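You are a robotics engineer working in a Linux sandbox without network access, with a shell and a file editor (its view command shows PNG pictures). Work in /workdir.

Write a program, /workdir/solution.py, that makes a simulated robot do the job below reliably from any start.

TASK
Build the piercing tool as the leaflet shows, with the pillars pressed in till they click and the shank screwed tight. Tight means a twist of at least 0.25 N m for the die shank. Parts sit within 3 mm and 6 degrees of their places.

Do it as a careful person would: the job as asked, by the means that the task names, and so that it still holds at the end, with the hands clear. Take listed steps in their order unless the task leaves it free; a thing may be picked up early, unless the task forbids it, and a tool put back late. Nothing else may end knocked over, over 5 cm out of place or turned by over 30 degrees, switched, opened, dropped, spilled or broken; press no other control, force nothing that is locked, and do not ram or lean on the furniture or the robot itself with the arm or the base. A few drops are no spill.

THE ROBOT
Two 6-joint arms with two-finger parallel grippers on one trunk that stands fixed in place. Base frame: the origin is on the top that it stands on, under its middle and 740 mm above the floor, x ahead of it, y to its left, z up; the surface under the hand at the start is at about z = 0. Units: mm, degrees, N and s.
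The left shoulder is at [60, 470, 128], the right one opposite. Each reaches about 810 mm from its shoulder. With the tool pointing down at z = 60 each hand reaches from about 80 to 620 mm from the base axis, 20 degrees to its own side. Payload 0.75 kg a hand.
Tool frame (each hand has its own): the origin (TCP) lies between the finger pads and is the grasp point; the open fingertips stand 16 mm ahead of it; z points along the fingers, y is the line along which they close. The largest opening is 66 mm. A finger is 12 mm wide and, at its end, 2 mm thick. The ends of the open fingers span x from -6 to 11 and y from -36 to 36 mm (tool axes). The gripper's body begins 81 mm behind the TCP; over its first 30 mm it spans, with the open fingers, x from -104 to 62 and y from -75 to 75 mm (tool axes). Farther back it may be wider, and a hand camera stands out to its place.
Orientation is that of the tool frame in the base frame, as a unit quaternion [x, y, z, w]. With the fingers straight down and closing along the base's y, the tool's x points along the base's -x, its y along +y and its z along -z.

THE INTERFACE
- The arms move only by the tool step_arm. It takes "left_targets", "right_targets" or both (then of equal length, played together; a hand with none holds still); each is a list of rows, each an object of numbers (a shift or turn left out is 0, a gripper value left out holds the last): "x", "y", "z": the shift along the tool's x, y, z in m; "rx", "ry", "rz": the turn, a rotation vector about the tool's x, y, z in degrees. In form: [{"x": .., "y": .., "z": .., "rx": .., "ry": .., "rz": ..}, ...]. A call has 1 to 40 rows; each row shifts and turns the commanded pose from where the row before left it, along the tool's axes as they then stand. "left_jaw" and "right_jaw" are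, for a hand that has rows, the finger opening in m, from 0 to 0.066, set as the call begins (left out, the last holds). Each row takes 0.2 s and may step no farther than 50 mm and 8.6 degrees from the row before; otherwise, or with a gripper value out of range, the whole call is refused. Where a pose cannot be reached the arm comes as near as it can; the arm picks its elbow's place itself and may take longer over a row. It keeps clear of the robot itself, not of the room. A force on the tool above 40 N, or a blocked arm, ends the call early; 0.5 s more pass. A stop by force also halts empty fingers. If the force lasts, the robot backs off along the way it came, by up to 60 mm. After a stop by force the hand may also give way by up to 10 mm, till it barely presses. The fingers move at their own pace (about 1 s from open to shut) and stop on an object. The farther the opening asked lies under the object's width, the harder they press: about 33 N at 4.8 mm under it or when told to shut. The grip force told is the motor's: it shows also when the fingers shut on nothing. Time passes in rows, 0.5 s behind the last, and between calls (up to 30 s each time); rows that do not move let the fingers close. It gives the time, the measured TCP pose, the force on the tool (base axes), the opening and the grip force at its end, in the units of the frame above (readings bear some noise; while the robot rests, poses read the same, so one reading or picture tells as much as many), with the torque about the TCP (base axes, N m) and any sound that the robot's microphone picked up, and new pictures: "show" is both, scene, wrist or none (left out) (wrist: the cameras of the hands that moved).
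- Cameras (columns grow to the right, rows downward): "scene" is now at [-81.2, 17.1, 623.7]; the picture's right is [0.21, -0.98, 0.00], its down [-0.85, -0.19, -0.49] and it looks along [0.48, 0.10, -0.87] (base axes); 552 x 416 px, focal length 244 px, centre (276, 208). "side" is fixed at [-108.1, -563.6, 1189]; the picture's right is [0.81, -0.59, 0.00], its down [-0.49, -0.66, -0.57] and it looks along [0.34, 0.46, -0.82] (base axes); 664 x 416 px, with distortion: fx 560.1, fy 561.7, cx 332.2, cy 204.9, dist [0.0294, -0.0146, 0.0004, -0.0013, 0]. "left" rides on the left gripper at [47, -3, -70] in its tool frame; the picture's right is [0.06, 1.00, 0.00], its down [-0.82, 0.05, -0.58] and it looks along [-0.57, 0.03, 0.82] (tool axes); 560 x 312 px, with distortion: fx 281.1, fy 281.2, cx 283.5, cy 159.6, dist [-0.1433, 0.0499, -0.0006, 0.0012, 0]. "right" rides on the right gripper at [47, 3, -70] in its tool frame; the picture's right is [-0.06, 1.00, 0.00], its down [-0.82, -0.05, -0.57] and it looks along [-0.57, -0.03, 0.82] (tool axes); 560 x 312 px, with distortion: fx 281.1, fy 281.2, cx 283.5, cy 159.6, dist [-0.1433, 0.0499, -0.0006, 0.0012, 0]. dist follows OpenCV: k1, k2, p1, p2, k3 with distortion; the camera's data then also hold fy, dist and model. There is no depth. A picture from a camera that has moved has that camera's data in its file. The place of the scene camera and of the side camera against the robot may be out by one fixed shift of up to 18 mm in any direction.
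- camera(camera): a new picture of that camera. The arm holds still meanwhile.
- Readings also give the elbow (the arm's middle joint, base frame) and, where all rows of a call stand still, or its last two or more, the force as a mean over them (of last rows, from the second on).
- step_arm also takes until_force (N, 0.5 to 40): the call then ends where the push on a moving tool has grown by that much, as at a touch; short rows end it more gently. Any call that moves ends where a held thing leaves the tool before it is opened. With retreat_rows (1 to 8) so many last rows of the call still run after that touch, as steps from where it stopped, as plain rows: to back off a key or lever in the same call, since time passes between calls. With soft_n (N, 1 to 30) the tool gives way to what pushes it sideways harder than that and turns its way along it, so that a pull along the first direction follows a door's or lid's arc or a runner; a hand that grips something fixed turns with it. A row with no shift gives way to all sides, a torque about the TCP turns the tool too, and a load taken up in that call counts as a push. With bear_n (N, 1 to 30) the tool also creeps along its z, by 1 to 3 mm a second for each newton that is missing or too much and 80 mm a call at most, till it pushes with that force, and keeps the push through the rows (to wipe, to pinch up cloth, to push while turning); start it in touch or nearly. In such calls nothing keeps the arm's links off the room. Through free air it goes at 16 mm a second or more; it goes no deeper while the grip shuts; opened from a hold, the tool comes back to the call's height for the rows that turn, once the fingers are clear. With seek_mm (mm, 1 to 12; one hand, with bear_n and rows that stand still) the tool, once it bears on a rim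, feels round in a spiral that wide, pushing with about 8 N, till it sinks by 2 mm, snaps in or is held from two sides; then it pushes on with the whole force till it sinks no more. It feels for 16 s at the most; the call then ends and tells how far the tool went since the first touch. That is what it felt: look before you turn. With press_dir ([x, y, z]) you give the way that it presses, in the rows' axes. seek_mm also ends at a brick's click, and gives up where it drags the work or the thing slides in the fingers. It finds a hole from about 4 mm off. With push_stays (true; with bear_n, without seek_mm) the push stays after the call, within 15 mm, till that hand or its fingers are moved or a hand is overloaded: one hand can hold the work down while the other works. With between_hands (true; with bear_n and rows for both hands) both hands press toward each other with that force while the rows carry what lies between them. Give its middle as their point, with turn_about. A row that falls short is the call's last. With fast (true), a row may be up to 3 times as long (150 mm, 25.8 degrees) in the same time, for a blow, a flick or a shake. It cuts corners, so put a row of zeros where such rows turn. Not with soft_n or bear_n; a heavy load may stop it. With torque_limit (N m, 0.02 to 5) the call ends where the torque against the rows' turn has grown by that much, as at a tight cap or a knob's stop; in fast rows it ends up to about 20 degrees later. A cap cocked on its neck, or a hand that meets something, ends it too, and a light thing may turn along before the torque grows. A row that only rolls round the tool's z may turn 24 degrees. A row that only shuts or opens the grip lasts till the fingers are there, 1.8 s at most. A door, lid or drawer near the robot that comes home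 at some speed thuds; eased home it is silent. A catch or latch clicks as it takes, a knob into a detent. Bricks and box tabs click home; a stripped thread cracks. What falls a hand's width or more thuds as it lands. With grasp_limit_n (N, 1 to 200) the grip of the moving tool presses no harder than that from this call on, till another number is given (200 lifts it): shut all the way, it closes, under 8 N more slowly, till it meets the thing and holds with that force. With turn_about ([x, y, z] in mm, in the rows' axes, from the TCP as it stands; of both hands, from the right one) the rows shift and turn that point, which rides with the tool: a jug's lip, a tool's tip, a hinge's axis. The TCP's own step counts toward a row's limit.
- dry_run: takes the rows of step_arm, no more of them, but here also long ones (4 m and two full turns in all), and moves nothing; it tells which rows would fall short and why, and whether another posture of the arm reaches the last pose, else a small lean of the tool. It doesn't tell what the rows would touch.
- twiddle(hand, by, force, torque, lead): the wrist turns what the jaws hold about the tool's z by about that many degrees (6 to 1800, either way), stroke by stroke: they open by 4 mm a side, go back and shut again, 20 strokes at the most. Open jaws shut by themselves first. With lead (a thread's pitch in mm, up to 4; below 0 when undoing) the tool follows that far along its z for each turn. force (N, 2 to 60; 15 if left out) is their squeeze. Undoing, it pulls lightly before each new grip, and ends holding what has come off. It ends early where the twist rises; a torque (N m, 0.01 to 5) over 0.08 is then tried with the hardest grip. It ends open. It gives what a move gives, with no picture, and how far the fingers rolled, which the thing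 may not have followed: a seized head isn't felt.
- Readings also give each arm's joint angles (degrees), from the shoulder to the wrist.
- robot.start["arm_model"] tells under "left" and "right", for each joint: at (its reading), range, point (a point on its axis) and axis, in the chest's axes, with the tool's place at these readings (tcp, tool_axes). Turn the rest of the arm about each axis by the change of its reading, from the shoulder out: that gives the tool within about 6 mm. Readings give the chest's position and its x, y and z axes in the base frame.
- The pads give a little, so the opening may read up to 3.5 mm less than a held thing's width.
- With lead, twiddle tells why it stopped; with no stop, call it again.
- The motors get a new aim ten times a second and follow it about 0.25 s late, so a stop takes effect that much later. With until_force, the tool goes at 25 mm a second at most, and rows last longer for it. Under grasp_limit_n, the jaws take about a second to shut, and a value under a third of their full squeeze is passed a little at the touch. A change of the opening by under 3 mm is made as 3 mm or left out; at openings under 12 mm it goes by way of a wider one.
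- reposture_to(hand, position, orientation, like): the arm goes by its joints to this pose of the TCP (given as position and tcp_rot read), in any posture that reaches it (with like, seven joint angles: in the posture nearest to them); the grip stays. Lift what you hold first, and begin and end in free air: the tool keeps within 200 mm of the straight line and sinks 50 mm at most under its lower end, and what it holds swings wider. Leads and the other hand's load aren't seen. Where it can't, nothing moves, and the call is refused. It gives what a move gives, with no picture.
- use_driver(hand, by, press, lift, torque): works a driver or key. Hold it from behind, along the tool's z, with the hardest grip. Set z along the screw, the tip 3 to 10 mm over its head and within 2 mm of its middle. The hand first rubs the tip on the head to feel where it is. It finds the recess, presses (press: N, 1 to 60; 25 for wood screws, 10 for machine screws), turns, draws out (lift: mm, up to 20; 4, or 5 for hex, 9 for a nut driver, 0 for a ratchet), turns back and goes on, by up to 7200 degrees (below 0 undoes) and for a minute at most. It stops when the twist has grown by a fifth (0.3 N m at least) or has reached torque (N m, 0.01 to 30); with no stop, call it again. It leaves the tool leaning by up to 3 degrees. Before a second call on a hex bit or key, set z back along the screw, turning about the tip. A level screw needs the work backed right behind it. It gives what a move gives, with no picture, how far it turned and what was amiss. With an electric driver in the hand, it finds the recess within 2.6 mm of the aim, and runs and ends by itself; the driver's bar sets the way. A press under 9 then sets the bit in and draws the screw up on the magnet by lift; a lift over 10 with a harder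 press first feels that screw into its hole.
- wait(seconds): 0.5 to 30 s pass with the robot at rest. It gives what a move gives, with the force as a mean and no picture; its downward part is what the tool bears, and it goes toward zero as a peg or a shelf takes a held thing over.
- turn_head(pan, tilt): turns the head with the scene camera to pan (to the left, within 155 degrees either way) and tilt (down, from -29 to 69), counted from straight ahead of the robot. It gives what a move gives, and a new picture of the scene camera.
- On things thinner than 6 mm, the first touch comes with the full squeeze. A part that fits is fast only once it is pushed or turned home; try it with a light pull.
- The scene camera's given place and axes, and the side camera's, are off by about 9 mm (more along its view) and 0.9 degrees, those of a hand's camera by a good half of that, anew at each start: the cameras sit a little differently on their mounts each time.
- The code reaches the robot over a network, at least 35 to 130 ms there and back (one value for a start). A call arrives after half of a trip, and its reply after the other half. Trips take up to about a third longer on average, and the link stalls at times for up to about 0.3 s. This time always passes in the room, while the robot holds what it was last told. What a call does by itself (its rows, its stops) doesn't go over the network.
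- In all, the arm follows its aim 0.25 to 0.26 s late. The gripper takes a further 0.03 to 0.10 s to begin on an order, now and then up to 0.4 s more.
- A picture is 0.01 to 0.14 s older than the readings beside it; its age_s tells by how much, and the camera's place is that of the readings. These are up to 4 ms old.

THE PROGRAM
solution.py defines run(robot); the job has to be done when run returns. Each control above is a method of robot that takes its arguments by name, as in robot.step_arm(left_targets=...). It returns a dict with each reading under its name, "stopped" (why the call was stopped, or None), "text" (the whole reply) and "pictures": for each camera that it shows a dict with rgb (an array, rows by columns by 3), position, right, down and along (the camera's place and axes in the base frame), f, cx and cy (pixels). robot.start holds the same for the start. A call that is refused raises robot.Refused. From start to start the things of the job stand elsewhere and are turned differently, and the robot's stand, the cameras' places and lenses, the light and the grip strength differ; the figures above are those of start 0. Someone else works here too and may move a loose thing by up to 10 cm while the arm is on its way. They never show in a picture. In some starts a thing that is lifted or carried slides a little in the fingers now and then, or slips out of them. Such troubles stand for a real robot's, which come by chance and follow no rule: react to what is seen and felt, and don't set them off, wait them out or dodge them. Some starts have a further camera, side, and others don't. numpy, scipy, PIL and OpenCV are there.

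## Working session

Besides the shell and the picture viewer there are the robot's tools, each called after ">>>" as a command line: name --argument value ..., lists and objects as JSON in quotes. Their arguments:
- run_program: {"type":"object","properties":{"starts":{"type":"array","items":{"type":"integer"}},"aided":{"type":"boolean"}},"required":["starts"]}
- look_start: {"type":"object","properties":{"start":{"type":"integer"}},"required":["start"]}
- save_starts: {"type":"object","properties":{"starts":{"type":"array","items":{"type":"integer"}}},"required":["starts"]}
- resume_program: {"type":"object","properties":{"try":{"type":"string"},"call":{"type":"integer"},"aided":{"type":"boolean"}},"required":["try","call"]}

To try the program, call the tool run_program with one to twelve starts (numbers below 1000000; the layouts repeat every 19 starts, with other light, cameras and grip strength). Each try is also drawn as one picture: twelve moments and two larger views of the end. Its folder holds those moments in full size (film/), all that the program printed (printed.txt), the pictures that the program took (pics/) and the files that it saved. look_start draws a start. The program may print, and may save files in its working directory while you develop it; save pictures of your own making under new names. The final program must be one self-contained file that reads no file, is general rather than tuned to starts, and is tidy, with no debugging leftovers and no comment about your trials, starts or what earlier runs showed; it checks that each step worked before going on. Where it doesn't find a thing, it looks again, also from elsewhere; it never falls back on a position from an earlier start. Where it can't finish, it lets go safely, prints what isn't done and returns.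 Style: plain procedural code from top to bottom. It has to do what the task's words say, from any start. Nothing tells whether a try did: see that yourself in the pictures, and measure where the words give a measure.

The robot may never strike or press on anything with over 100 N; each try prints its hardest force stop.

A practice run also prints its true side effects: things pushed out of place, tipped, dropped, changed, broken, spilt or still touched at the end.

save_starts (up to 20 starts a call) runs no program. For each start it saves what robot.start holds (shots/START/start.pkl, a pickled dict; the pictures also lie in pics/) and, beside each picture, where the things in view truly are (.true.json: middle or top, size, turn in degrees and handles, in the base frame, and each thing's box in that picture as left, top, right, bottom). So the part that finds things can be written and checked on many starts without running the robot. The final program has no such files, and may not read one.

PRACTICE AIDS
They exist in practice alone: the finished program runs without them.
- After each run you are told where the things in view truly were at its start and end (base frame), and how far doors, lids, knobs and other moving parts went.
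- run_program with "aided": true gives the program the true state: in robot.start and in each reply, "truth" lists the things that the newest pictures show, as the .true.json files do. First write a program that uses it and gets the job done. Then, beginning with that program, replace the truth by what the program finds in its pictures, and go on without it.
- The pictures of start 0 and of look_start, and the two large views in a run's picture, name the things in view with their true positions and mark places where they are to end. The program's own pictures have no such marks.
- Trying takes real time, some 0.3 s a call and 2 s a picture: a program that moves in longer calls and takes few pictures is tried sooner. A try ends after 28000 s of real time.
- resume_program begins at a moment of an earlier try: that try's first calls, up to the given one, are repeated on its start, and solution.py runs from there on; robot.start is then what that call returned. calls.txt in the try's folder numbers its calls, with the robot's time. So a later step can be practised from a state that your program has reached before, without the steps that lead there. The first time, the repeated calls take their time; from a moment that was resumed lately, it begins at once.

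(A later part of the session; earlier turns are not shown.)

```bash
cd /workdir; cat src/e_hands.py
```

```text
# ---------------------------------------------------------------- taking and leaving a part

LIGHT_GRIP, FULL_GRIP = 10, 200


def forget(part):
    for arm in world.arms:
        if arm.held is part:
            arm.held, arm.load = None, 0.0
    part.last_seen, part.pose, part.on, part.place = pose_of(part), None, None, None


def lose(part):
    forget(part)
    raise Trouble(f'the {part.name} is not where it was')


def look_at(arm, part):
    look(arm)
    if not is_good(part.fit):
        part.misses = MISSES
        raise Trouble(f'the {part.name} does not show where it was')


def check_grip(arm):
    if not -4.5 < arm.opening - arm.held.kind.width < 2.5:
        lose(arm.held)


def look_in_hand(arm):
    look(arm)
    check_grip(arm)


def close_on(arm, part, goal, squeeze=FULL_GRIP):
    """Shuts the fingers on a part once the hand is at the goal."""
    glide(arm, lenient(arm, goal, GRIP_POINT), 2)
    settle(arm, goal, GRIP_POINT, 1.0)
    relax(arm, 0, 4 if squeeze == FULL_GRIP else 8, grasp_limit_n=squeeze)
    hand_over(part, arm)
    arm.held = part
    loosen(part, [0.7, 0.7, 0.3, 1, 1, 0.1 if part.kind.round else 1])
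    check_grip(arm)


def pick(arm, part, grip, squeeze=FULL_GRIP):
    shape = part.kind
    make_room(arm)
    for gap in (45, 14):
        goal = pose_of(part) @ grip @ shift(z=shape.tips - shape.height - gap)
        if within_reach(angles_for(arm, goal), 2) or gap == 14:
            travel(arm, goal, min(66, shape.width + (40 if gap > 14 else 14)))
            look_at(arm, part)
    glide(arm, pose_of(part) @ grip @ shift(z=-6), 6)
    look_at(arm, part)
    close_on(arm, part, pose_of(part) @ grip, squeeze)


def lift(arm, rise):
    part = arm.held
    spot, arm.load = Record(on=None, pose=upright(pose_of(part))), part.kind.mass
    draw_up(arm, spot, rise - 3, 13)
    may_have_slipped(part, 1, 0.3)
    look_in_hand(arm)
    if foot_of(part, spot)[Z] < rise - 10:
        raise Trouble(f'the {part.name} does not come free')


def foot_of(part, spot):
    return (inverse(pose_of(spot)) @ pose_of(part))[:3, 3]


def holding_at(part, spot, x=0.0, y=0.0, z=0.0):
    """The hand's pose with the held part upright and its foot at this point from the spot."""
    return pose_of(spot) @ shift(x, y, z) @ inverse(part.pose)


def move_foot(arm, spot, x, y, z, pace=2, **options):
    part = arm.held
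    glide(arm, lenient(arm, holding_at(part, spot, x, y, z), part.pose[:3, 3]), pace, **options)
    check_grip(arm)


def let_go(arm, carrier):
    part = arm.held
    hand_over(part, carrier)
    arm.held, arm.load = None, 0.0
    relax(arm, min(66, part.kind.width + 9), 4)


def back_off(arm, way):
    """Draws the hand back along its fingers, as far as it reaches."""
    goals = hand_pose(arm) @ shift(z=-np.linspace(way, 0, 6))
    glide(arm, goals[within_reach(angles_for(arm, goals), -3).argmax()], 8)


def leave(arm, part):
    back_off(arm, max(25, part.kind.height - part.kind.tips + 12))


def set_down(arm, spot):
    """Stands the held part on the table."""
    part = arm.held
    travel(arm, holding_at(part, spot, z=14))
    look_in_hand(arm)
    move_foot(arm, spot, 0, 0, 4)
    for push in (0, 0.5, 1, 1.5, 2):
        foot = foot_of(part, spot)
        if foot[Z] > 0.5:
            move_foot(arm, spot, *foot[:2], -0.5, push=push)
    let_go(arm, None)
    lay(part, pose_of(part), 1.5)
    leave(arm, part)
    look_at(arm, part)


def put_aside(arm):
    part = arm.held
    places = np.vstack([place @ about(Z, yaws_of(part.kind)) for place in free_places(part)])
    costs = strain(arm, places @ inverse(part.pose), part.kind.width + 9, 15, 25, obstacles())
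    if costs.min() == np.inf:
        raise Trouble(f'there is no room for the {part.name}')
    set_down(arm, Record(on=None, pose=places[costs.argmin()]))


# ---------------------------------------------------------------- fitting a part

# Ever greater efforts on a part that binds: the push, and whether to twist or rock it too.
EFFORTS = [(1, False), (2.5, False), (2.5, True), (4, False), (4, True), (6, True), (8, True)]
HOPS = [(0, 0)] * 4 + [(0.9 * np.cos(angle), 0.9 * np.sin(angle)) for angle in np.arange(10) * 0.7 * np.pi]


def swing(spot):
    """Turns a spot to the other of its two headings."""
    spot.pose, spot.swing = spot.pose @ about(Z, spot.swing), -spot.swing


def work(arm, spot, way, push):
    """Moves the held part along its guide. Returns how far it went down."""
    part = arm.held
    foot = foot_of(part, spot)
    rock = abs(push) > 1 and not part.kind.round
    move_foot(arm, spot, *foot[:2] - np.clip(foot[:2], -1.2, 1.2), foot[Z] - way, 3,
              rows=10 if rock else 2, push=push, shake=0.8 * rock)
    return foot[Z] - foot_of(part, spot)[Z]


def sink(arm, spot, depth, efforts, stride):
    """Works the held part down to a height with so many of the efforts. Returns the height reached."""
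    effort = 0
    for _ in range(40):
        left = foot_of(arm.held, spot)[Z] - depth
        if left < 0.7 or effort >= (min(efforts, 3) if left < 2 else efforts):
            break
        push, turning = EFFORTS[effort]
        if turning:
            swing(spot)
        way = min(1.5 if effort else stride, left)
        gained = work(arm, spot, way, push)
        if gained > 0.6 * way + push / 3 - 0.4:
            effort = 0
        elif effort or gained < 0.5:
            effort += 1
        if turning:
            may_have_slipped(arm.held, 1.5, 0.5)
            look_in_hand(arm)
    return foot_of(arm.held, spot)[Z]


def draw_up(arm, spot, height, stride=8):
    """Draws the held part up to a height, pulling harder only while it stays behind."""
    pull = 1
    while pull < 9 and foot_of(arm.held, spot)[Z] < height:
        way = min(height + 1 - foot_of(arm.held, spot)[Z], stride)
        if work(arm, spot, -way, -pull) > -0.4 * way:
            pull *= 2


def land(arm, spot, aside, mouth):
    """Brings the held part's foot down to the mouth of its guide."""
    part = arm.held
    move_foot(arm, spot, *aside, mouth + 8, 4)
    look_in_hand(arm)
    move_foot(arm, spot, *aside, mouth + 4)
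    settle(arm, holding_at(part, spot, *aside, mouth + 4), part.pose[:3, 3], 0.7, 2)
    move_foot(arm, spot, *aside, mouth - 1, push=0)


def thread(arm, spot, mouth):
    """Sets the held part into its guide; where it lands on the rim, it hops and tries again."""
    part = arm.held
    for hop in HOPS:
        land(arm, spot, hop, mouth)
        if sink(arm, spot, mouth - 6, 1 if part.kind.round else 2, 2.5) < mouth - 0.9:
            sink(arm, spot, mouth - 6, 5, 2.5)
        may_have_slipped(part, 1.5, 0.3)
        look_in_hand(arm)
        if foot_of(part, spot)[Z] < mouth - 4 and lean(pose_of(part)) < 7:
            return
        draw_up(arm, spot, mouth + 2)
        swing(spot)
    raise Trouble(f'the {part.name} does not go on')


def lower(arm, spot, seat):
    """Lowers a threaded part toward its seat; where it catches, it comes up a little and tries again."""
    part = arm.held
    for hop in HOPS[2:8]:
        stride = 10 if foot_of(part, spot)[Z] > seat + 20 else 4
        height = sink(arm, spot, seat, 7, stride)
        if height < seat + 2:
            return
        draw_up(arm, spot, height + 2.5)
        may_have_slipped(part, 1.5, 0.5)
        look_in_hand(arm)
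        move_foot(arm, spot, *hop, height + 2)
    sink(arm, spot, seat, 2, 4)


def inspect(arm, part):
    """Looks at a part from two sides. Returns whether it was seen."""
    make_room(arm)
    seen = 0
    for turn in (45, -45, 0, 90, -90):
        goal = view_pose(arm, carry(pose_of(part), [(0, 0, 0.7 * part.kind.height)])[0], turn)
        if goal is not None and seen < 2:
            travel(arm, goal, 66)
            look(arm)
            seen += is_good(part.fit)
    return seen > 0


def press(part, seat, pushes):
    """Presses the part's higher end down with the fingertips, ever harder, till it clicks.

    Returns the arm that did it.
    """
    shape = part.kind
    top = shape.height if shape.round else shape.solids[0].high
    opening = 2 * shape.holes[0][2] + 2.5 if shape.round and shape.holes else 0
    end = max((shift(*side * shape.end) for side in BOTH), key=lambda end: (pose_of(part) @ end)[Z, 3])
    table = strains(part, upright(pose_of(part) @ end), YAWS, top, opening, 20, 0)
    arm, tilt = min(table, key=lambda way: table[way].min() + (way[1] / 16) ** 2)
    if table[arm, tilt].min() == np.inf:
        raise Trouble(f'no hand can press the {part.name}')
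    grip = about(Z, YAWS[table[arm, tilt].argmin()]) @ shift(x=3 * (tilt > 0)) @ grip_pose(top, tilt, 0)
    make_room(arm)
    travel(arm, shift(z=18) @ upright(pose_of(part) @ end) @ grip, 30)
    look(arm)
    start = upright(pose_of(part) @ end)
    glide(arm, shift(z=5) @ start @ grip, 4, jaw=opening)
    settle(arm, shift(z=5) @ start @ grip, GRIP_POINT, 1.0)
    goal, effort = shift(z=seat - start[Z, 3] - 0.5) @ start @ grip, 0
    world.sounds.clear()
    while effort < len(pushes) and not world.sounds:
        left = hand_pose(arm)[Z, 3] - goal[Z, 3]
        step = lenient(arm, shift(z=max(left - 3, 0)) @ goal, GRIP_POINT)
        if not glide(arm, step, 2, rows=4, push=pushes[effort]):
            break
        effort += left < 1 or hand_pose(arm)[Z, 3] - goal[Z, 3] > left - 2
    relax(arm)
    glide(arm, shift(z=max(start[Z, 3] - seat, 0) + 18) @ goal, 5)
    return arm


# ---------------------------------------------------------------- screwing

PITCH = 1.5
TIGHT = 0.42   # N m, with a margin for the wrist's friction
TEST_TURN = 12


def plan_strokes(part, axis):
    """The arm, the tilt and the run of yaws, clockwise, with which a hand can turn the part best."""
    best = (-np.inf,)
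    table = strains(part, axis, YAWS, part.kind.tips, part.kind.width + 10, 16, 0)
    for (arm, tilt), costs in table.items():
        spins = angles_for(arm, axis @ grip_pose(part.kind.tips, tilt, YAWS))[:, 5]
        for first in range(24):
            count = 0
            while (count < 17 and costs[(first - count) % 24] < 4
                   and (count == 0 or abs(spins[(first - count) % 24] - spins[(first - count + 1) % 24]) < 60)):
                count += 1
            score = count - tilt / 2 - np.mean([costs[(first - n) % 24] for n in range(max(count, 1))])
            if count > 3 and score > best[0]:
                best = score, arm, tilt, 15.0 * first, 15.0 * (first - count + 1)
    if len(best) == 1:
        raise Trouble(f'no hand can turn the {part.name}')
    return best[1:]


def orbit(arm, axis, height, tilt, start, end, **options):
    """Swings the hand round a vertical axis from one yaw to another."""
    yaws = start + (end - start) * eased(int(abs(end - start) / 6) + 3)
    return drive(arm, angles_for(arm, axis @ grip_pose(height, tilt, yaws)), **options)


def tighten(arm, axis, height, tilt, yaw):
    """Grips firmly and turns on, no faster than the twist allows. Returns whether it got tight."""
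    relax(arm, 0, 5, grasp_limit_n=FULL_GRIP)
    last = yaw - TEST_TURN
    for _ in range(30):
        if arm.torque[Z] > TIGHT or yaw < last and arm.torque[Z] < 0.15:
            break
        step = max(0.5, np.degrees((TIGHT - max(arm.torque[Z], 0)) / STIFFNESS[5]))
        orbit(arm, axis, height, tilt, yaw, yaw - step, push=1)
        yaw -= step
        log('   tighten %.1f' % yaw, arm.angles[5].round(2), arm.torque, truth_of('shank'))
    return arm.torque[Z] > TIGHT and arm.opening > arm.held.kind.width - 4.5


def screw(part, plate, seat):
    """Screws the shank down with a light grip, which slips at the end, and tightens it with a firm one."""
    tips = part.kind.tips
    arm, tilt, start, end = plan_strokes(part, pose_of(plate) @ shift(z=seat))
    end += TEST_TURN
    grip = pose_of(plate) @ grip_pose(foot_of(part, plate)[Z] + tips, tilt, start)
    pick(arm, part, inverse(pose_of(part)) @ grip, LIGHT_GRIP)
    for _ in range(int(4500 / (start - end))):
        height = max(foot_of(part, plate)[Z] - PITCH * (start - end) / 360, seat)
        orbit(arm, pose_of(plate), height + tips + 0.5, tilt, start, end, push=1)
        log('light', arm.torque)
        tight = height < seat + 1 and tighten(arm, pose_of(plate), height + tips + 0.5, tilt, end)
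        let_go(arm, plate)
        put(part, plate, shift(z=height), [0.4, 0.4, 1.5, 1, 1, 0.1])
        look_at(arm, part)
        log('stroke', tilt, start - end, 'h %.1f %.1f' % (height, foot_of(part, plate)[Z]), truth_of('shank'), truth_of('plate'))
        if tight:
            leave(arm, part)
            return arm
        height = foot_of(part, plate)[Z]
        orbit(arm, pose_of(plate), height + tips + 1, tilt, end, start)
        look_at(arm, part)
        close_on(arm, part, pose_of(plate) @ grip_pose(height + tips + 0.5, tilt, start), LIGHT_GRIP)
    let_go(arm, plate)
    raise Trouble('the shank does not get tight')
```

```bash
cd /workdir; cat src/f_job.py src/z_dbg.py src/t1.py
```

```text
# ---------------------------------------------------------------- the job

def step(name, places, guide, seat, mouth, clear=0.0, drop=0.0):
    """Heights are those of the part's foot: `mouth` where it meets its guide, `seat` at home.

    `clear` is the height of anything taller that it has to pass. Where the fingers cannot
    follow all the way, they let go `drop` above the seat.
    """
    return Record(name=name, places=places, guide=guide, seat=seat, mouth=mouth,
                  clear=max(clear, mouth), drop=drop)


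def twins(x, y):
    return [(x, y), (-x, -y)]


STEPS = [step('dowel', twins(32, 12), 'shoe', 10, 24),
         step('block', [(0, 0)], 'shoe', 24, 60),
         step('button', twins(15, 0), 'block', 24, 40, drop=2),
         step('bridge', [(0, 0)], 'shoe', 40, 52),
         step('pillar', twins(64, 0), 'shoe', 4, 24, drop=3),
         step('spring', twins(64, 0), 'shoe', 24, 104),
         step('bush', twins(64, 0), 'shoe', 64, 104),
         step('plate', [(0, 0)], 'shoe', 68.2, 85.3, clear=104),
         step('punch', twins(15, 0), 'plate', 50.2, 80.2, drop=2),
         step('shank', [(0, 0)], 'plate', 88.2, 102.2, drop=7)]
SEATS = {task.name: task.seat for task in STEPS}


def home_for(task, place):
    """The frame at table level under a place of the tool, which rides with the part that guides."""
    guide = named(task.guide)[0]
    flipped = pose_of(guide)[:3, X] @ pose_of(world.shoe)[:3, X] < 0
    return Record(on=guide, place=place, pose=about(Z, 180 * flipped) @ shift(*place, -SEATS.get(guide.name, 0)))


def open_places(task):
    return [place for place in task.places if all(part.place != place for part in named(task.name))]


def way_out(task, part):
    """How far a part has to be lifted to be free."""
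    if on_tool(part):
        return max(15, task.clear + 12 - pose_of(part)[Z, 3])
    return 26 if part.on is world.rack else 15


def next_move(task):
    """The first move of the best way to share the loose parts out among the open places."""
    parts = [part for part in named(task.name) if part.place is None]
    parts = [part for part in parts if on_tool(part)] or parts
    low = task.seat + task.drop
    moves = [[plan_move(part, way_out(task, part), Record(on=home_for(task, place), pose=shift(z=low)),
                        task.clear + 12 - low) for part in parts] for place in open_places(task)]
    shares = [[row[(first + number) % len(parts)] for number, row in enumerate(moves)]
              for first in range(len(parts))]
    share = min(shares, key=lambda share: sum(min(move.total, 100) for move in share))
    move = min(share, key=lambda move: move.total)
    if move.total == np.inf:
        raise Trouble(f'no hand can take the {task.name} to its place')
    return move


def look_at_tool(arm):
    look_in_hand(arm)
    if world.shoe.fit is not None and not any(is_good(part.fit) for part in placed_parts() if on_tool(part)):
        world.shoe.misses = MISSES
        raise Trouble('the die shoe does not show where it was')


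def release(arm, task, spot):
    """Lets go of a part on its guide, where it may yet sink to its seat."""
    part, guide = arm.held, spot.on.on
    fall = max(foot_of(part, spot)[Z] - task.seat, 0) if part.name != 'shank' else 0
    pose = spot.on.pose @ spot.pose @ shift(z=foot_of(part, spot)[Z] - fall / 2)
    let_go(arm, guide)
    put(part, guide, pose, [0.4, 0.4, 2 + fall / 3, 2.5, 2.5, 0.5])
    leave(arm, part)


def is_seated(task, part, home):
    foot, slant = foot_of(part, home), lean(inverse(pose_of(home)) @ pose_of(part))
    high = abs(foot[Z] - task.seat) + length(part.kind.end) * np.radians(slant)
    return length(foot[:2]) < 2.4 and slant < 4.5 and high < 2


def make_sure(arm, task, part, home):
    """Checks that a part sits, and presses it home if it does not or if it has yet to click."""
    clicked = part.name != 'pillar' or 'snap' in world.sounds and 'pop' not in world.sounds
    for presses in range(3):
        if not inspect(arm, part):
            lose(part)
        log('seat', part.name, foot_of(part, home), true_on_shoe(part))
        if clicked and is_seated(task, part, home):
            return
        if presses == 2 or foot_of(part, home)[Z] > task.mouth - 3:
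            break
        pushes = (1, 5, 10, 14) + (18, 22, 26, 30, 34) * (not clicked)
        arm = press(part, pose_of(home)[Z, 3] + task.seat, pushes)
        log('pressed', world.sounds)
        clicked = clicked or 'snap' in world.sounds
        loosen(part, [0.2, 0.2, 1 + abs(foot_of(part, home)[Z] - task.seat), 2, 2, 0])
    raise Trouble(f'the {part.name} does not sit')


def fit(arm, task, spot):
    part, home = arm.held, spot.on
    travel(arm, holding_at(part, spot, z=task.clear + 14))
    look_at_tool(arm)
    world.sounds.clear()
    thread(arm, spot, task.mouth)
    log('threaded')
    lower(arm, spot, task.seat + task.drop)
    release(arm, task, spot)
    if part.name != 'shank':
        make_sure(arm, task, part, home)
        part.place = home.place
    elif not inspect(arm, part):
        lose(part)


def screw_down(task, part):
    home = home_for(task, task.places[0])
    snapshot('screw')
    arm = screw(part, home.on, task.seat - SEATS[task.guide])
    if not (inspect(arm, part) and is_seated(task, part, home)):
        raise Trouble('the shank does not sit')
    part.place = home.place


def advance(task):
    """Takes one part to an open place, or else to where the other hand can go on with it."""
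    move = next_move(task)
    arm, part, rise = move.arm, move.part, way_out(task, move.part)
    log('====', task.name, arm.name, '%.0f' % (180 - lean(move.grip)), '%.1f' % move.cost, 'relay' if move.spot.on is None else '', 't', world.reply['time'])
    pick(arm, part, move.grip)
    lift(arm, rise)
    if move.spot.on is None:
        set_down(arm, Record(on=None, pose=move.spot.pose @ about(Z, move.turn)))
    else:
        fit(arm, task, Record(on=move.spot.on, pose=about(Z, move.turn), swing=move.swing))


def take_stock():
    """Looks closely at loose parts that have failed to show, and searches for those that are gone."""
    for part in world.parts:
        if is_known(part) and part.misses >= MISSES and part.place is None:
            log('DOUBT', part.name)
            if not inspect(nearer_arm(pose_of(part)[:3, 3]), part):
                forget(part)
    search()


def free_hand(arm, task):
    """Stands what the hand holds on the table; what is on its guide, it leaves there."""
    part = arm.held
    if part is not None:
        foot = (inverse(pose_of(world.shoe)) @ pose_of(part))[:3, 3]
        over_tool = (abs(foot[:2]) < world.shoe.kind.solids[0].half).all()
        if not (over_tool and foot[Z] < task.mouth - 4):
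            try:
                lift(arm, max(10, over_tool * (task.clear + 12 - foot[Z])))
                put_aside(arm)
            except world.failures:
                pass
        if arm.held is not None:
            let_go(arm, world.shoe if over_tool else None)
            loosen(part, [1, 1, 4, 3, 3, 1])
            part.misses = MISSES
    if hand_pose(arm)[Z, 3] < 150:
        relax(arm, min(66, arm.opening + 8), 4)
        back_off(arm, 40)


def carry_out(task):
    """Repeats a step of the leaflet till its parts sit, and clears up after each mishap."""
    mishaps = 0
    while open_places(task):
        try:
            snapshot(task.name)
            take_stock()
            shank = named('shank')[0]
            if on_tool(shank) and pose_of(shank)[Z, 3] < task.mouth - 3:
                screw_down(task, shank)
            else:
                advance(task)
        except world.failures as trouble:
            log('TROUBLE', trouble)
            for arm in world.arms:
                free_hand(arm, task)
            mishaps += 1
            if mishaps > 6:
                raise


def get_ready():
    for arm in world.arms:
        arm.camera = find_fingers(arm, world.robot.start['pictures'][arm.name])
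        take_aim(arm)
    for arm in world.arms:
        park(arm)


def run(robot):
    set_up(robot)
    try:
        get_ready()
        for task in STEPS:
            carry_out(task)
    except world.failures as trouble:
        left = [task.name for task in STEPS if open_places(task)]
        print(f'Stopped because {trouble}. Not fitted: {", ".join(left)}.')
    for arm in world.arms:
        try:
            park(arm)
        except world.failures as trouble:
            print(f'Not parked: {trouble}.')


# ================================================================ development only
import pickle, time
np.set_printoptions(suppress=True, precision=2, linewidth=200)
NAMES = {'die shoe':'shoe','die block':'block','stripper bridge':'bridge','punch plate':'plate','dowel pin':'dowel','die button':'button','die spring':'spring','pillar bush':'bush','piercing punch':'punch','die shank':'shank','guide pillar':'pillar'}
def truth_poses(truth):
    out = [(NAMES[t['name']], shift(*t['centre'][:2], t['foot_top_z'][0]) @ about(Z, t['yaw'])) for t in truth]
    d = [t for t in truth if t['name'] == 'dowel pin']
    T = shift(*np.mean([t['centre'][:2] for t in d], 0), 0) @ about(Z, d[0]['yaw'] + 90)
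    return out + [('rack', T), ('pillar', T @ shift(48, -23, 6))]
def from_truth(truth, noise=0.0, doubt=2.0):
    rng = np.random.default_rng(1)
    for name, T in truth_poses(truth):
        part = [p for p in world.parts if p.name == name and (p.pose is None or p.on is not None)][0]
        T = T @ twist(noise * rng.standard_normal(6) * [1, 1, 0, 0, 0, 1])
        if name in ('dowel', 'pillar'): put(part, None, T, [doubt, doubt, 0.2, 1, 1, 0.1])
        else: put(part, None, T, [doubt, doubt, 0.05, 0.03, 0.03, 0.1 if part.kind.round else doubt])
def overlay(arm, view, zoom=2):
    im = cv2.resize((255 * (np.clip(view.image[:, :, ::-1] - 12, 0, 255) / 255.) ** 0.7).astype(np.uint8), None, fx=zoom, fy=zoom, interpolation=cv2.INTER_CUBIC)
    m = cv2.resize(view.free, None, fx=zoom, fy=zoom, interpolation=cv2.INTER_NEAREST)
    cv2.drawContours(im, cv2.findContours(m, cv2.RETR_LIST, cv2.CHAIN_APPROX_NONE)[0], -1, (120, 60, 0), 1)
    into = inverse(hand_pose(arm) @ arm.camera)
    P = [(p, into @ pose_of(p)) for p in placed_parts()]
    for p, T in P:
        e = visible_edges(view, p.kind, T, [(o.kind, U) for o, U in P if o is not p])
        if not len(e): continue
        u = project(view, carry(T, e[:, :3]))
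        for q in u: cv2.circle(im, tuple((((q + .5) * zoom - .5) * 8).round().astype(int)), 8, (0, 0, 255) if is_good(p.fit) else (255, 0, 255), -1, cv2.LINE_AA, 3)
        if p.fit is not None: cv2.putText(im, '%.2f' % p.fit.share, tuple((u.max(0) * zoom).astype(int)), 0, 0.4, (255, 255, 0))
    return im
def fits():
    return ' '.join('%s:%.2f/%.1f/%.1f' % (p.name, p.fit.share, p.fit.spread, p.fit.surprise) for p in placed_parts() if p.fit is not None)

DBG = Record(log=[], n=0, truth=None)
def log(*a):
    with open('log.txt', 'a') as f: print(' '.join(' '.join(map(str, a)).split()).replace('[ ', '[').replace(' ]', ']'), file=f)
def see_truth(r):
    if r.get('truth'): DBG.truth = r['truth']
    for t in r.get('truth') or []:
        if t['name'] == 'die shoe':
            T = shift(*t['centre'][:2]) @ about(Z, t['yaw'])
            if getattr(DBG, 'shoe', None) is not None and length(T[:2, 3] - DBG.shoe[:2, 3]) > 1.5: log('SHOE MOVED', T[:2, 3] - DBG.shoe[:2, 3])
            DBG.shoe = T
class Spy:
    def __init__(self, robot): self.robot = robot; self.start = robot.start; self.Refused = robot.Refused; see_truth(robot.start); pickle.dump(robot.start, open('start.pkl', 'wb'))
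    def __getattr__(self, name):
        def call(**kw):
            r = getattr(self.robot, name)(**kw); DBG.n += 1
            see_truth(r)
            extra = {k: v for k, v in r.items() if not any(k.startswith(p) for p in ('left_', 'right_', 'chest', 'head pan', 'left joints', 'right joints')) and k not in ('time', 'text', 'pictures', 'truth', 'stops so far') and not k.startswith('stopped in') and v}
            if extra: log('   !', DBG.n, name, extra)
            DBG.log.append(dict(n=DBG.n, call=name, kw=kw, r={k: v for k, v in r.items() if k != 'pictures'}))
            return r
        return call
class _P(pickle.Pickler):
    def persistent_id(self, o): return 'R' if o is Record else None
class _U(pickle.Unpickler):
    def persistent_load(self, o): return Record
def snapshot(tag=''):
    log('SNAP', DBG.n, tag); DBG.tag = tag
    if world.room is not None and getattr(DBG, 'room', None) is not world.room: DBG.room = world.room; np.savez_compressed('room.npz', room=world.room.astype(np.float16))
    with open('snap%d.pkl' % DBG.n, 'wb') as f: _P(f).dump(({k: v for k, v in world.__dict__.items() if k not in ('robot', 'reply', 'room', 'failures')}, DBG.n, DBG.truth, getattr(DBG, 'shoe', None), tag))
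def load_snap(d, n):
    w, DBG.n, DBG.truth, DBG.shoe, DBG.tag = _U(open('/workdir/runs/%s/snap%s.pkl' % (d, n), 'rb')).load()
    world.__dict__.update(w)
    if DBG.n > 10: world.room = np.load('/workdir/runs/%s/room.npz' % d)['room'].astype(np.float32)
    for p in world.parts: p.kind = KINDS[p.name]
def restore(robot):
    if robot.start['time'] == 0: return False
    for line in open('/workdir/dev/resume.txt'):
        d, n = line.split()
        t = [float(l.split()[1]) for l in open('/workdir/runs/%s/calls.txt' % d) if l.split()[0] == n][0]
        if abs(t - robot.start['time']) < 0.11: break
    else: raise RuntimeError('no snapshot')
    load_snap(d, n); world.robot = robot; world.failures = (Trouble, robot.Refused); take_in(robot.start)
    return True
def on_shoe(part): return inverse(pose_of(world.shoe)) @ pose_of(part)
def true_on_shoe(part):
    """true foot place on the shoe (x, y, z), tilt, yaw of the nearest thing of that name"""
    c = carry(pose_of(part), [(0, 0, part.kind.height / 2)])[0]
    T = [t for t in DBG.truth or [] if NAMES.get(t['name']) == part.name]
    if not T or getattr(DBG, 'shoe', None) is None or not is_known(world.shoe): return '?'
    t = min(T, key=lambda t: length(np.array(t['centre']) - c))
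    if length(np.array(t['centre']) - c) > 25: return '?'
    S = inverse(DBG.shoe); e = carry(inverse(pose_of(world.shoe)), [c])[0]
    return 'err %s z %.0f tilt %.0f/%.1f' % ((e - carry(S, [t['centre']])[0]).round(1), t['foot_top_z'][0], t['tilt'], lean(pose_of(part))) + ('' if part.kind.round else ' yaw %.1f/%.1f' % ((t['yaw'] - heading(DBG.shoe) + 90) % 180 - 90, (heading(on_shoe(part)) + 90) % 180 - 90))
_drive = drive
def drive(arm, path, jaw=None, rest=1, push=None, shake=0.0, **options):
    a0 = arm.angles; done = _drive(arm, path, jaw, rest, push, shake, **options)
    T = hand_pose(arm); R = about(Z, arm.angles[0])[:3, :3]; miss = (T[:3, 3] - hand_pose(arm, path[-1])[:3, 3]) @ R
    DBG.log[-1].update(arm=arm.name, q0=a0, goal=path[-1], path=np.array(path), q=arm.angles, aim=arm.aim, push=push, load=arm.load, held=arm.held and arm.held.name)
    more = ''
    if arm.held and is_known(world.shoe) and length(on_shoe(arm.held)[:2, 3]) < 72: more = 'foot %s %s' % (on_shoe(arm.held)[:3, 3].round(1), true_on_shoe(arm.held))
    log('  ', DBG.n, arm.name[0], 'n%d' % len(path), '' if more else T[:3, 3].round(0), 'miss', miss.round(1), 'F', (arm.force @ R).round(0), 'Mz %.2f' % arm.torque[Z] if getattr(DBG, 'tag', '') == 'screw' else '', 'w', arm.opening, '' if push is None else 'push %.1f' % push, more)
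    return done
_study = study
def study(arm, view):
    b = hand_pose(arm); _study(arm, view)
    log('  ', DBG.n, 'LOOK', arm.name[0], between(b, hand_pose(arm)).round(1), true_on_shoe(arm.held) if arm.held else '', fits())
    im = overlay(arm, view, 1.5); cv2.putText(im, '%d %s' % (DBG.n, getattr(DBG, 'tag', '')), (5, 455), 0, 0.7, (0, 255, 255), 2)
    cv2.imwrite('o%04d.jpg' % DBG.n, im)
def truth_of(name):
    return [(t['centre'], t['foot_top_z'], t['tilt'], t['yaw']) for t in DBG.truth or [] if NAMES.get(t['name']) == name]
def dump(): pickle.dump(DBG.log, open('log.pkl', 'wb'))
_run, _set_up, _get_ready, _find, _forget = run, set_up, get_ready, find, forget
def find(part, shots):
    tried = _find(part, shots); log('FIND', part.name, len(shots), len(tried), None if part.pose is None else part.pose[:2, 3].round(0)); return tried
def forget(part):
    log('FORGET', part.name, pose_of(part)[:3, 3].round(0), truth_of(part.name)); _forget(part)
def set_up(robot):
    if not restore(robot): _set_up(robot)
def get_ready():
    if world.robot.start['time'] == 0: _get_ready()
def run(robot):
    try: _run(Spy(robot)); log('END', world.reply['time'])
    finally: dump()
```

```bash
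cd /workdir; cat src/c_move.py src/d_plan.py
```

```text
# ---------------------------------------------------------------- moving an arm

ROW_KEYS = ('x', 'y', 'z', 'rx', 'ry', 'rz')


def compliance(angles):
    """How many degrees each joint gives for each newton on the TCP, by base axis."""
    places = forward(np.vstack([angles, angles + 0.01 * np.eye(6)]))[:, :3, 3]
    levers = np.degrees(places[1:] - places[0]) / 0.01 / 1000
    return np.degrees(levers / STIFFNESS[:, None])


def dead_band(arm, angles):
    """A joint rests while its aim leads it by `middle` plus or minus `half`."""
    middle = (arm.play[:, 0] - weights(angles) * [0, 1.3, 1.3, 0, 2.0, 0]
              + compliance(angles)[:, Z] * 9.81 * arm.load)
    half = (arm.play[:, 1] + [0.26, 0.3, 0.3, 0.12, 0.08, 0.3]
            + abs(weights(angles, arm.load)) * [0, 0.55, 0, 0, 0, 0])
    return middle, np.maximum(half, 0.03)


def learn_dead_band(arm, miss, sides, way):
    """Corrects the dead band of each joint that slid by what it fell short of its goal."""
    drift = np.diag([0.015 + 0.1 * way, 0.004 + 0.01 * way]) ** 2
    for joint, scatter in enumerate([0.06, 0.09, 0.15, 0.18, 0.2, 0.2]):
        doubt = arm.play_doubt[joint] + drift
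        if abs(sides[joint]) == 1:
            slope = np.array([1, sides[joint]])
            gain = doubt @ slope / (slope @ doubt @ slope + scatter ** 2)
            arm.play[joint] += gain * np.clip(miss[joint], -0.8, 0.8)
            doubt = doubt - np.outer(gain, slope @ doubt)
        arm.play_doubt[joint] = doubt


def take_aim(arm):
    """Gives the arm a known aim that holds it where it is."""
    arm.aim, arm.pushing = arm.angles + dead_band(arm, arm.angles)[0], 0
    pose = arm.shoulder @ forward(arm.aim)
    take_in(world.robot.reposture_to(
        hand=arm.name, position=pose[:3, 3].tolist(), like=list(world.reply[arm.name + '_joint angles']),
        orientation=Rotation.from_matrix(pose[:3, :3]).as_quat().tolist()))


def send(arm, aims, jaw=None, **options):
    """Plays joint aims as rows. Returns False if the robot stopped short."""
    rows, last = [], arm.aim
    for aim in aims:
        step = between(forward(last), forward(aim))
        count = int(max(length(step[:3]) / 42, length(step[3:]) / 7.8)) + 1
        poses = forward(np.linspace(last, aim, count + 1))
        rows += [dict(zip(ROW_KEYS, (between(a, b) / [1000, 1000, 1000, 1, 1, 1]).tolist()))
                 for a, b in zip(poses, poses[1:])]
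        last = aim
    if jaw is not None:
        options[arm.name + '_jaw'] = float(np.clip(jaw, 0, 66)) / 1000
    for first in range(0, len(rows), 40):
        take_in(world.robot.step_arm(**{arm.name + '_targets': rows[first:first + 40]}, **options))
        if world.reply['stopped'] or any('out of reach' in key for key in world.reply):
            take_aim(arm)
            return False
    arm.aim = last
    return True


def drive(arm, path, jaw=None, rest=1, push=None, shake=0.0, **options):
    """Leads the joints through a path of readings, ahead of their friction.

    `push` is a downward force to build up; with it the hand is taken to be in touch.
    `shake` swings the wrist's aim round by so many degrees, which frees a part that binds.
    """
    middle, half = dead_band(arm, arm.angles)
    sides = np.clip((arm.aim - arm.angles - middle - arm.pushing) / half, -1, 1)
    start, last, aims = arm.angles, arm.angles, []
    for row, angles in enumerate(path, 1):
        middle, half = dead_band(arm, angles)
        arm.pushing = -compliance(angles)[:, Z] * (push or 0) * min(1, 3 * row / len(path))
        sides = np.clip(sides + (angles - last) / [0.03, 0.06, 0.05, 0.1, 0.1, 0.15], -1, 1)
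        leads = np.clip(sides + 2 * arm.pushing / half, -1, 1)
        swing = shake * min(1, row / 2, (len(path) - row) / 3) * np.exp(1.3j * row)
        aims.append(angles + middle + half * leads + arm.pushing + [0, 0, 0, 1.2 * swing.real, swing.imag, 0])
        last = angles
    done = send(arm, aims + aims[-1:] * rest, jaw, **options)
    if done and push is None:
        learn_dead_band(arm, last - arm.angles, sides, min(1, length(last - start) / 20))
    return done


def relax(arm, jaw=None, rows=2, **options):
    """Takes all strain off the joints, so that the hand stays where it is."""
    arm.pushing = 0
    send(arm, [arm.angles + dead_band(arm, arm.angles)[0]] * rows, jaw, **options)


def eased(count):
    """Shares of a way that begin and end slowly."""
    share = np.arange(1, count + 1) / count
    return share * share * (3 - 2 * share)


def glide(arm, goal, pace=12.0, rows=2, **options):
    """Moves the hand, or the foot of what it holds, along a line by about `pace` mm a row."""
    centre = np.eye(4) if arm.held is None else arm.held.pose
    start = hand_pose(arm) @ centre
    way = between(start, goal @ centre)
    count = int(max(length(way[:3]) / pace, length(way[3:]) / 4.5)) + rows
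    path = angles_for(arm, np.array([start @ twist(way * share) for share in eased(count)]) @ inverse(centre))
    if not within_reach(path[-1], -4):
        raise Trouble(f'the {arm.name} hand cannot reach')
    return drive(arm, path, **options)


def lenient(arm, goal, point):
    """The goal for `point` on the hand, without turns too small for the wrist to make."""
    turn = between(goal, hand_pose(arm))[3:]
    return goal @ shift(*point) @ twist(np.r_[0, 0, 0, np.clip(turn, -0.3, 0.3)]) @ shift(*-point)


def settle(arm, goal, point, within, tries=4):
    """Corrects the hand till `point` on it is level with its goal or right above it."""
    for _ in range(tries):
        miss = (carry(goal, [point]) - carry(hand_pose(arm), [point]))[0]
        if length(miss * [1, 1, within / 2]) < within and length(between(goal, hand_pose(arm))[3:]) < 1:
            return
        glide(arm, lenient(arm, goal, point), pace=3)


def raised(arm, pose, height):
    """Joint angles with the hand at least that high, drawn in if it has to be."""
    pose = shift(z=max(0, height - pose[Z, 3])) @ pose
    wrist = pose[:3, 3] - HAND * pose[:3, Z] - arm.shoulder[:3, 3]
    reach = np.sqrt(max(588 ** 2 - wrist[Z] ** 2, 1))
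    if height and length(wrist[:2]) > reach:
        pose = shift(*wrist[:2] * (reach / length(wrist[:2]) - 1)) @ pose
    return angles_for(arm, pose)


def true_poses(arm, angles):
    return hand_pose(arm, np.asarray(angles))


def route(arm, goal, opening):
    """The lowest way through joint space that keeps clear of everything."""
    start, end = hand_pose(arm), angles_for(arm, goal)
    things = obstacles()
    points, pads = hand_points(arm, opening)
    ends = np.array([start, goal])
    tight = np.minimum(clearance(ends, points, pads, things), 3) - 1.5
    best = None
    near = int(length(goal[:2, 3] - start[:2, 3]) < 60)
    for height in near * (0, 70) + (100, 130, 160, 190, 220, 260, 300):
        corners = [arm.angles] + [raised(arm, pose, height) for pose in ends if pose[Z, 3] < height - 5] + [end]
        if not within_reach(np.array(corners[1:]), -4).all():
            continue
        path = np.vstack([np.linspace(a, b, 3 + int(abs(b - a).max() / 1.5))
                          for a, b in zip(corners, corners[1:])])
        poses = true_poses(arm, path)
        gone = np.r_[0, np.cumsum(length(np.diff(carry(poses, [(0, 0, 0), (60, 0, 0)]), axis=0)).max(1))]
        wanted = np.minimum(np.minimum(tight[0] + 0.3 * gone, tight[1] + 0.3 * (gone[-1] - gone)), 20)
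        spare = (clearance(poses, points, pads, things) - wanted).min()
        if best is None or spare > best[0]:
            best = spare, corners
        if spare >= 0:
            break
    if best is None or best[0] < -12:
        raise Trouble(f'the {arm.name} hand has no free way')
    return best[1]


def travel(arm, goal, jaw=None):
    """Takes the hand to a pose through free air."""
    corners = route(arm, goal, max(arm.opening, jaw or 0))
    path = []
    for a, b in zip(corners, corners[1:]):
        way = between(*true_poses(arm, [a, b]))
        count = int(max(length(way[:3]) / 24, abs(b - a)[:5].max() / 4, abs(b - a)[5] / 5, length(way[3:]) / 5))
        path += [a + share * (b - a) for share in eased(count + 3)]
    if not drive(arm, path, jaw, rest=3):
        raise Trouble(f'the {arm.name} arm was stopped on its way')


def over(arm, x, y, z, tilt=0.0, turn=0.0):
    """A hand pose that faces away from the shoulder, the fingers tilted outward."""
    facing = np.degrees(np.arctan2(y - arm.shoulder[Y, 3], x - arm.shoulder[X, 3]))
    return shift(x, y, z) @ about(Z, facing + turn) @ about(Y, 180 - tilt)


def park(arm):
    goal = over(arm, 320, 430 * arm.side, 260)
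    if length(goal[:3, 3] - hand_pose(arm)[:3, 3]) > 30:
        travel(arm, goal)


def make_room(arm):
    for other in world.arms:
        if other is not arm:
            park(other)


# ---------------------------------------------------------------- keeping clear

def grid(xs, ys, zs):
    return np.stack(np.meshgrid(xs, ys, zs), -1).reshape(-1, 3).astype(float)


def finger_points():
    """Points on one finger, from its inner face."""
    points = []
    for z in (15.5, 12, 8, 4, 0, -6, -13, -21, -30, -40, -52, -66):
        back = 15.5 - z
        xs = np.linspace(-1.4 - 0.36 * back, 8.4 + 0.2 * back, 3 + int(back > 6) + int(back > 30))
        points.append(grid(xs, np.linspace(0, 2.3 + 0.44 * back, 2 + int(back > 30)), [z]))
    return np.vstack(points)


CELL, LEVEL, LEVELS = 3.0, 15.0, 16
TABLE = np.stack(np.meshgrid(np.arange(0, 690, CELL), np.arange(-660, 661, CELL), [0]), -1)[:, :, 0]
HEAD_POST = kind([rod(45, 0, 60), rod(28, 60, 300)], [], DULL)
FINGER = finger_points()
BODY = np.vstack([grid(np.linspace(-35, 35, 6), np.linspace(-75, 75, 11), [-81]),
                  grid(np.linspace(-104, -48, 5), np.linspace(-32, 32, 5), [-81]),
                  grid([44, 62], [-14, 0, 14], [-81, -62]),
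                  grid([-110, 62], [-32, 32], [-115, -150]),
                  grid([-35, 35], [-75, 75], [-115]),
                  grid([-45, 45], [-45, 45], [-170, -220])])


def surface_of(shape):
    points = []
    for solid in shape.solids:
        for z in np.linspace(solid.low, solid.high, 2 + int((solid.high - solid.low) / 20)):
            if solid.round:
                points.append(ring(0, 0, solid.radius, z, 10)[:, :3])
            else:
                points.append(grid(*(np.linspace(-h, h, 2 + int(h / 6)) for h in solid.half), [z]))
    return np.vstack(points)


def hand_points(arm, opening):
    """Points on the hand and on what it holds, and the extra room that each needs."""
    points = [BODY] + [on_finger(FINGER, side, opening) for side in BOTH]
    if arm is not None and arm.held is not None:
        points.append(carry(arm.held.pose, surface_of(arm.held.kind)))
    points = np.vstack(points)
    return points, np.where(np.arange(len(points)) < len(BODY), 5.0, 0.0)


def obstacles(without=None):
    return [(HEAD_POST, shift(-5, 0))] + [(part.kind, pose_of(part)) for part in placed_parts()
                                          if part.on not in world.arms and part is not without]


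def from_clutter(points):
    if world.room is None:
        return np.inf
    cells = np.round((points - TABLE[0, 0]) / [CELL, CELL, LEVEL]).astype(int)
    cells = np.clip(cells[..., ::-1], 0, np.array(world.room.shape) - 1)
    return world.room[cells[..., 0], cells[..., 1], cells[..., 2]]


def clearance(poses, points, pads, things, table=0.0):
    """For each pose, the least distance of its points to the things, the clutter and the table."""
    at = carry(poses, points)
    room = np.minimum(at[..., Z] - table, from_clutter(at))
    for shape, pose in things:
        middle = carry(pose, [(0, 0, shape.height / 2)])[0]
        near = length(poses[..., :3, 3] - middle) < np.hypot(shape.radius, shape.height / 2) + 230
        if not near.any():
            continue
        local = carry(inverse(pose), at[near])
        for solid in shape.solids:
            if solid.round:
                aside = np.hypot(local[..., X], local[..., Y]) - solid.radius
            else:
                x, y = abs(local[..., X]) - solid.half[X], abs(local[..., Y]) - solid.half[Y]
                aside = np.hypot(np.maximum(x, 0), np.maximum(y, 0)) + np.minimum(np.maximum(x, y), 0)
            above = np.maximum(solid.low - local[..., Z], local[..., Z] - solid.high)
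            gap = np.hypot(np.maximum(aside, 0), np.maximum(above, 0)) + np.minimum(np.maximum(aside, above), 0)
            room[near] = np.minimum(room[near], gap)
    return (room - pads).min(-1)


# ---------------------------------------------------------------- choosing a grip

TILTS = (0, 8, 16, 24, 32)
YAWS = np.arange(0, 360, 15.0)
DETOUR = 3.0


def grip_pose(tips, tilt, yaw):
    """The hand's pose on an upright part, its lowest corner `tips` above the foot."""
    angle = np.radians(tilt)
    height = tips + 4.5 * np.cos(angle) + 4.9 * abs(np.sin(angle))
    return about(Z, yaw) @ shift(z=height) @ about(Y, 180 - tilt) @ shift(*-GRIP_POINT)


def yaws_of(shape):
    return YAWS if shape.round else YAWS[::12]


def strain(arm, poses, opening, rise, back, things):
    """How awkward each hand pose is, with room to rise and to back off; inf if it cannot be."""
    cost = np.full(len(poses), np.inf)
    stages = np.array([shift(z=rise * share) @ poses for share in (0, 0.3, 0.65, 1)]
                      + [poses @ shift(z=-back * share) for share in (0.3, 1)])
    angles = angles_for(arm, stages)
    able = within_reach(angles, 3).all(0)
    if able.any():
        points, pads = hand_points(None, opening)
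        room = clearance(stages[:, able], points, pads, things).min(0)
        angles = angles[:, able]
        cost[able] = (np.where(room > 0.8, 3 / np.maximum(room, 0.8), np.inf)
                      + np.square(np.maximum(0, 32 - angles[..., 2].min(0)) / 12)
                      + np.square(np.maximum(0, angles[..., 2].max(0) - 125) / 12)
                      + np.square(angles[0, :, 5] / 130) + np.square(angles[0, :, 3] / 50))
    return cost


def strains(part, pose, yaws, tips, opening, rise, back):
    """For each arm and tilt, the strain of each yaw of a grip on the part at a pose."""
    things = obstacles(part)
    return {(arm, tilt): strain(arm, pose @ grip_pose(tips, tilt, yaws), opening, rise, back, things)
            for arm in world.arms for tilt in TILTS}


def ways_to_take(part, pose, rise):
    """For each arm and tilt, the least strain of taking the part, and the yaw for it."""
    shape, yaws = part.kind, yaws_of(part.kind)
    table = strains(part, pose, yaws, shape.tips, min(66, shape.width + 14), rise, shape.height - shape.tips + 12)
    return {way: (costs.min(), yaws[costs.argmin()], 0) for way, costs in table.items()}


def ways_to_fit(part, pose, rise):
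    """Likewise for fitting it, with room to twist it to and fro if that can be had."""
    shape, yaws, ways = part.kind, yaws_of(part.kind), {}
    for way, costs in strains(part, pose, yaws, shape.tips, shape.width + 6, rise, 25).items():
        options = []
        for swing in range(0, shape.swing + 1, 15):
            spans = np.mean([np.roll(costs, -step) for step in range(1 + swing // 15)], 0)
            options.append((spans.min() + (shape.swing - swing) / 5, yaws[spans.argmin()], swing))
        ways[way] = min(options)
    return ways


def best_move(part, taking, giving, toll):
    """The best way to take a part and put it elsewhere; `toll` weighs the hand's tilt."""
    costs = {way: taking[way][0] + giving[way][0] + toll * (way[1] / 16) ** 2 for way in taking}
    arm, tilt = way = min(costs, key=costs.get)
    (_, yaw, _), (_, new_yaw, swing) = taking[way], giving[way]
    return Record(part=part, arm=arm, grip=grip_pose(part.kind.tips, tilt, yaw), turn=new_yaw - yaw,
                  swing=swing, cost=costs[way])


def free_places(part):
    """Places on the table with room for a part, those that both arms reach best first."""
    places = shift(*grid(np.arange(70, 430, 20), np.arange(-240, 241, 20), [0]).T)
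    if not part.kind.round:
        places = np.vstack([places @ about(Z, yaw) for yaw in (0, 45, 90, 135)])
    room = clearance(places, surface_of(part.kind), 0, obstacles(part), table=-40)
    far = np.max([length(places[:, :2, 3] - arm.shoulder[:2, 3]) for arm in world.arms], 0)
    order = np.argsort(far - 3 * room)
    chosen = []
    for place in places[order][room[order] > 14]:
        if len(chosen) < 8 and all(length(place[:2, 3] - other[:2, 3]) > 35 for other in chosen):
            chosen.append(place)
    return chosen


def plan_move(part, lift, spot, rise):
    """The move that takes a part to its spot, or first to where the other hand gets it better."""
    taking = ways_to_take(part, pose_of(part), lift)
    giving = ways_to_fit(part, pose_of(spot), rise)
    best = best_move(part, taking, giving, 1)
    best.spot, best.total = spot, best.cost
    ideal = min(way[0] + (tilt / 16) ** 2 for (_, tilt), way in giving.items())
    if best.cost > ideal + DETOUR + 1:
        for place in free_places(part):
            there = ways_to_take(part, place, 15)
            move = best_move(part, taking, there, 0.3)
            move.spot = Record(on=None, pose=place)
            move.total = DETOUR + 0.3 * move.cost + best_move(part, there, giving, 1).cost
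            if move.total < best.total:
                best = move
    return best


def can_stand(arm, pose):
    return (within_reach(angles_for(arm, pose), 6)
            and clearance(pose[None], *hand_points(arm, 66), obstacles())[0] > 15)


def view_pose(arm, point, turn):
    """A free pose from which the hand's camera sees a point at a slant, or None."""
    for ahead in (45, 70, 100, 130):
        for tilt in (8, 20, 32):
            pose = over(arm, *point, tilt, turn) @ shift(x=0.84 * ahead + 12, z=-ahead)
            if can_stand(arm, pose):
                return pose
    return None
```

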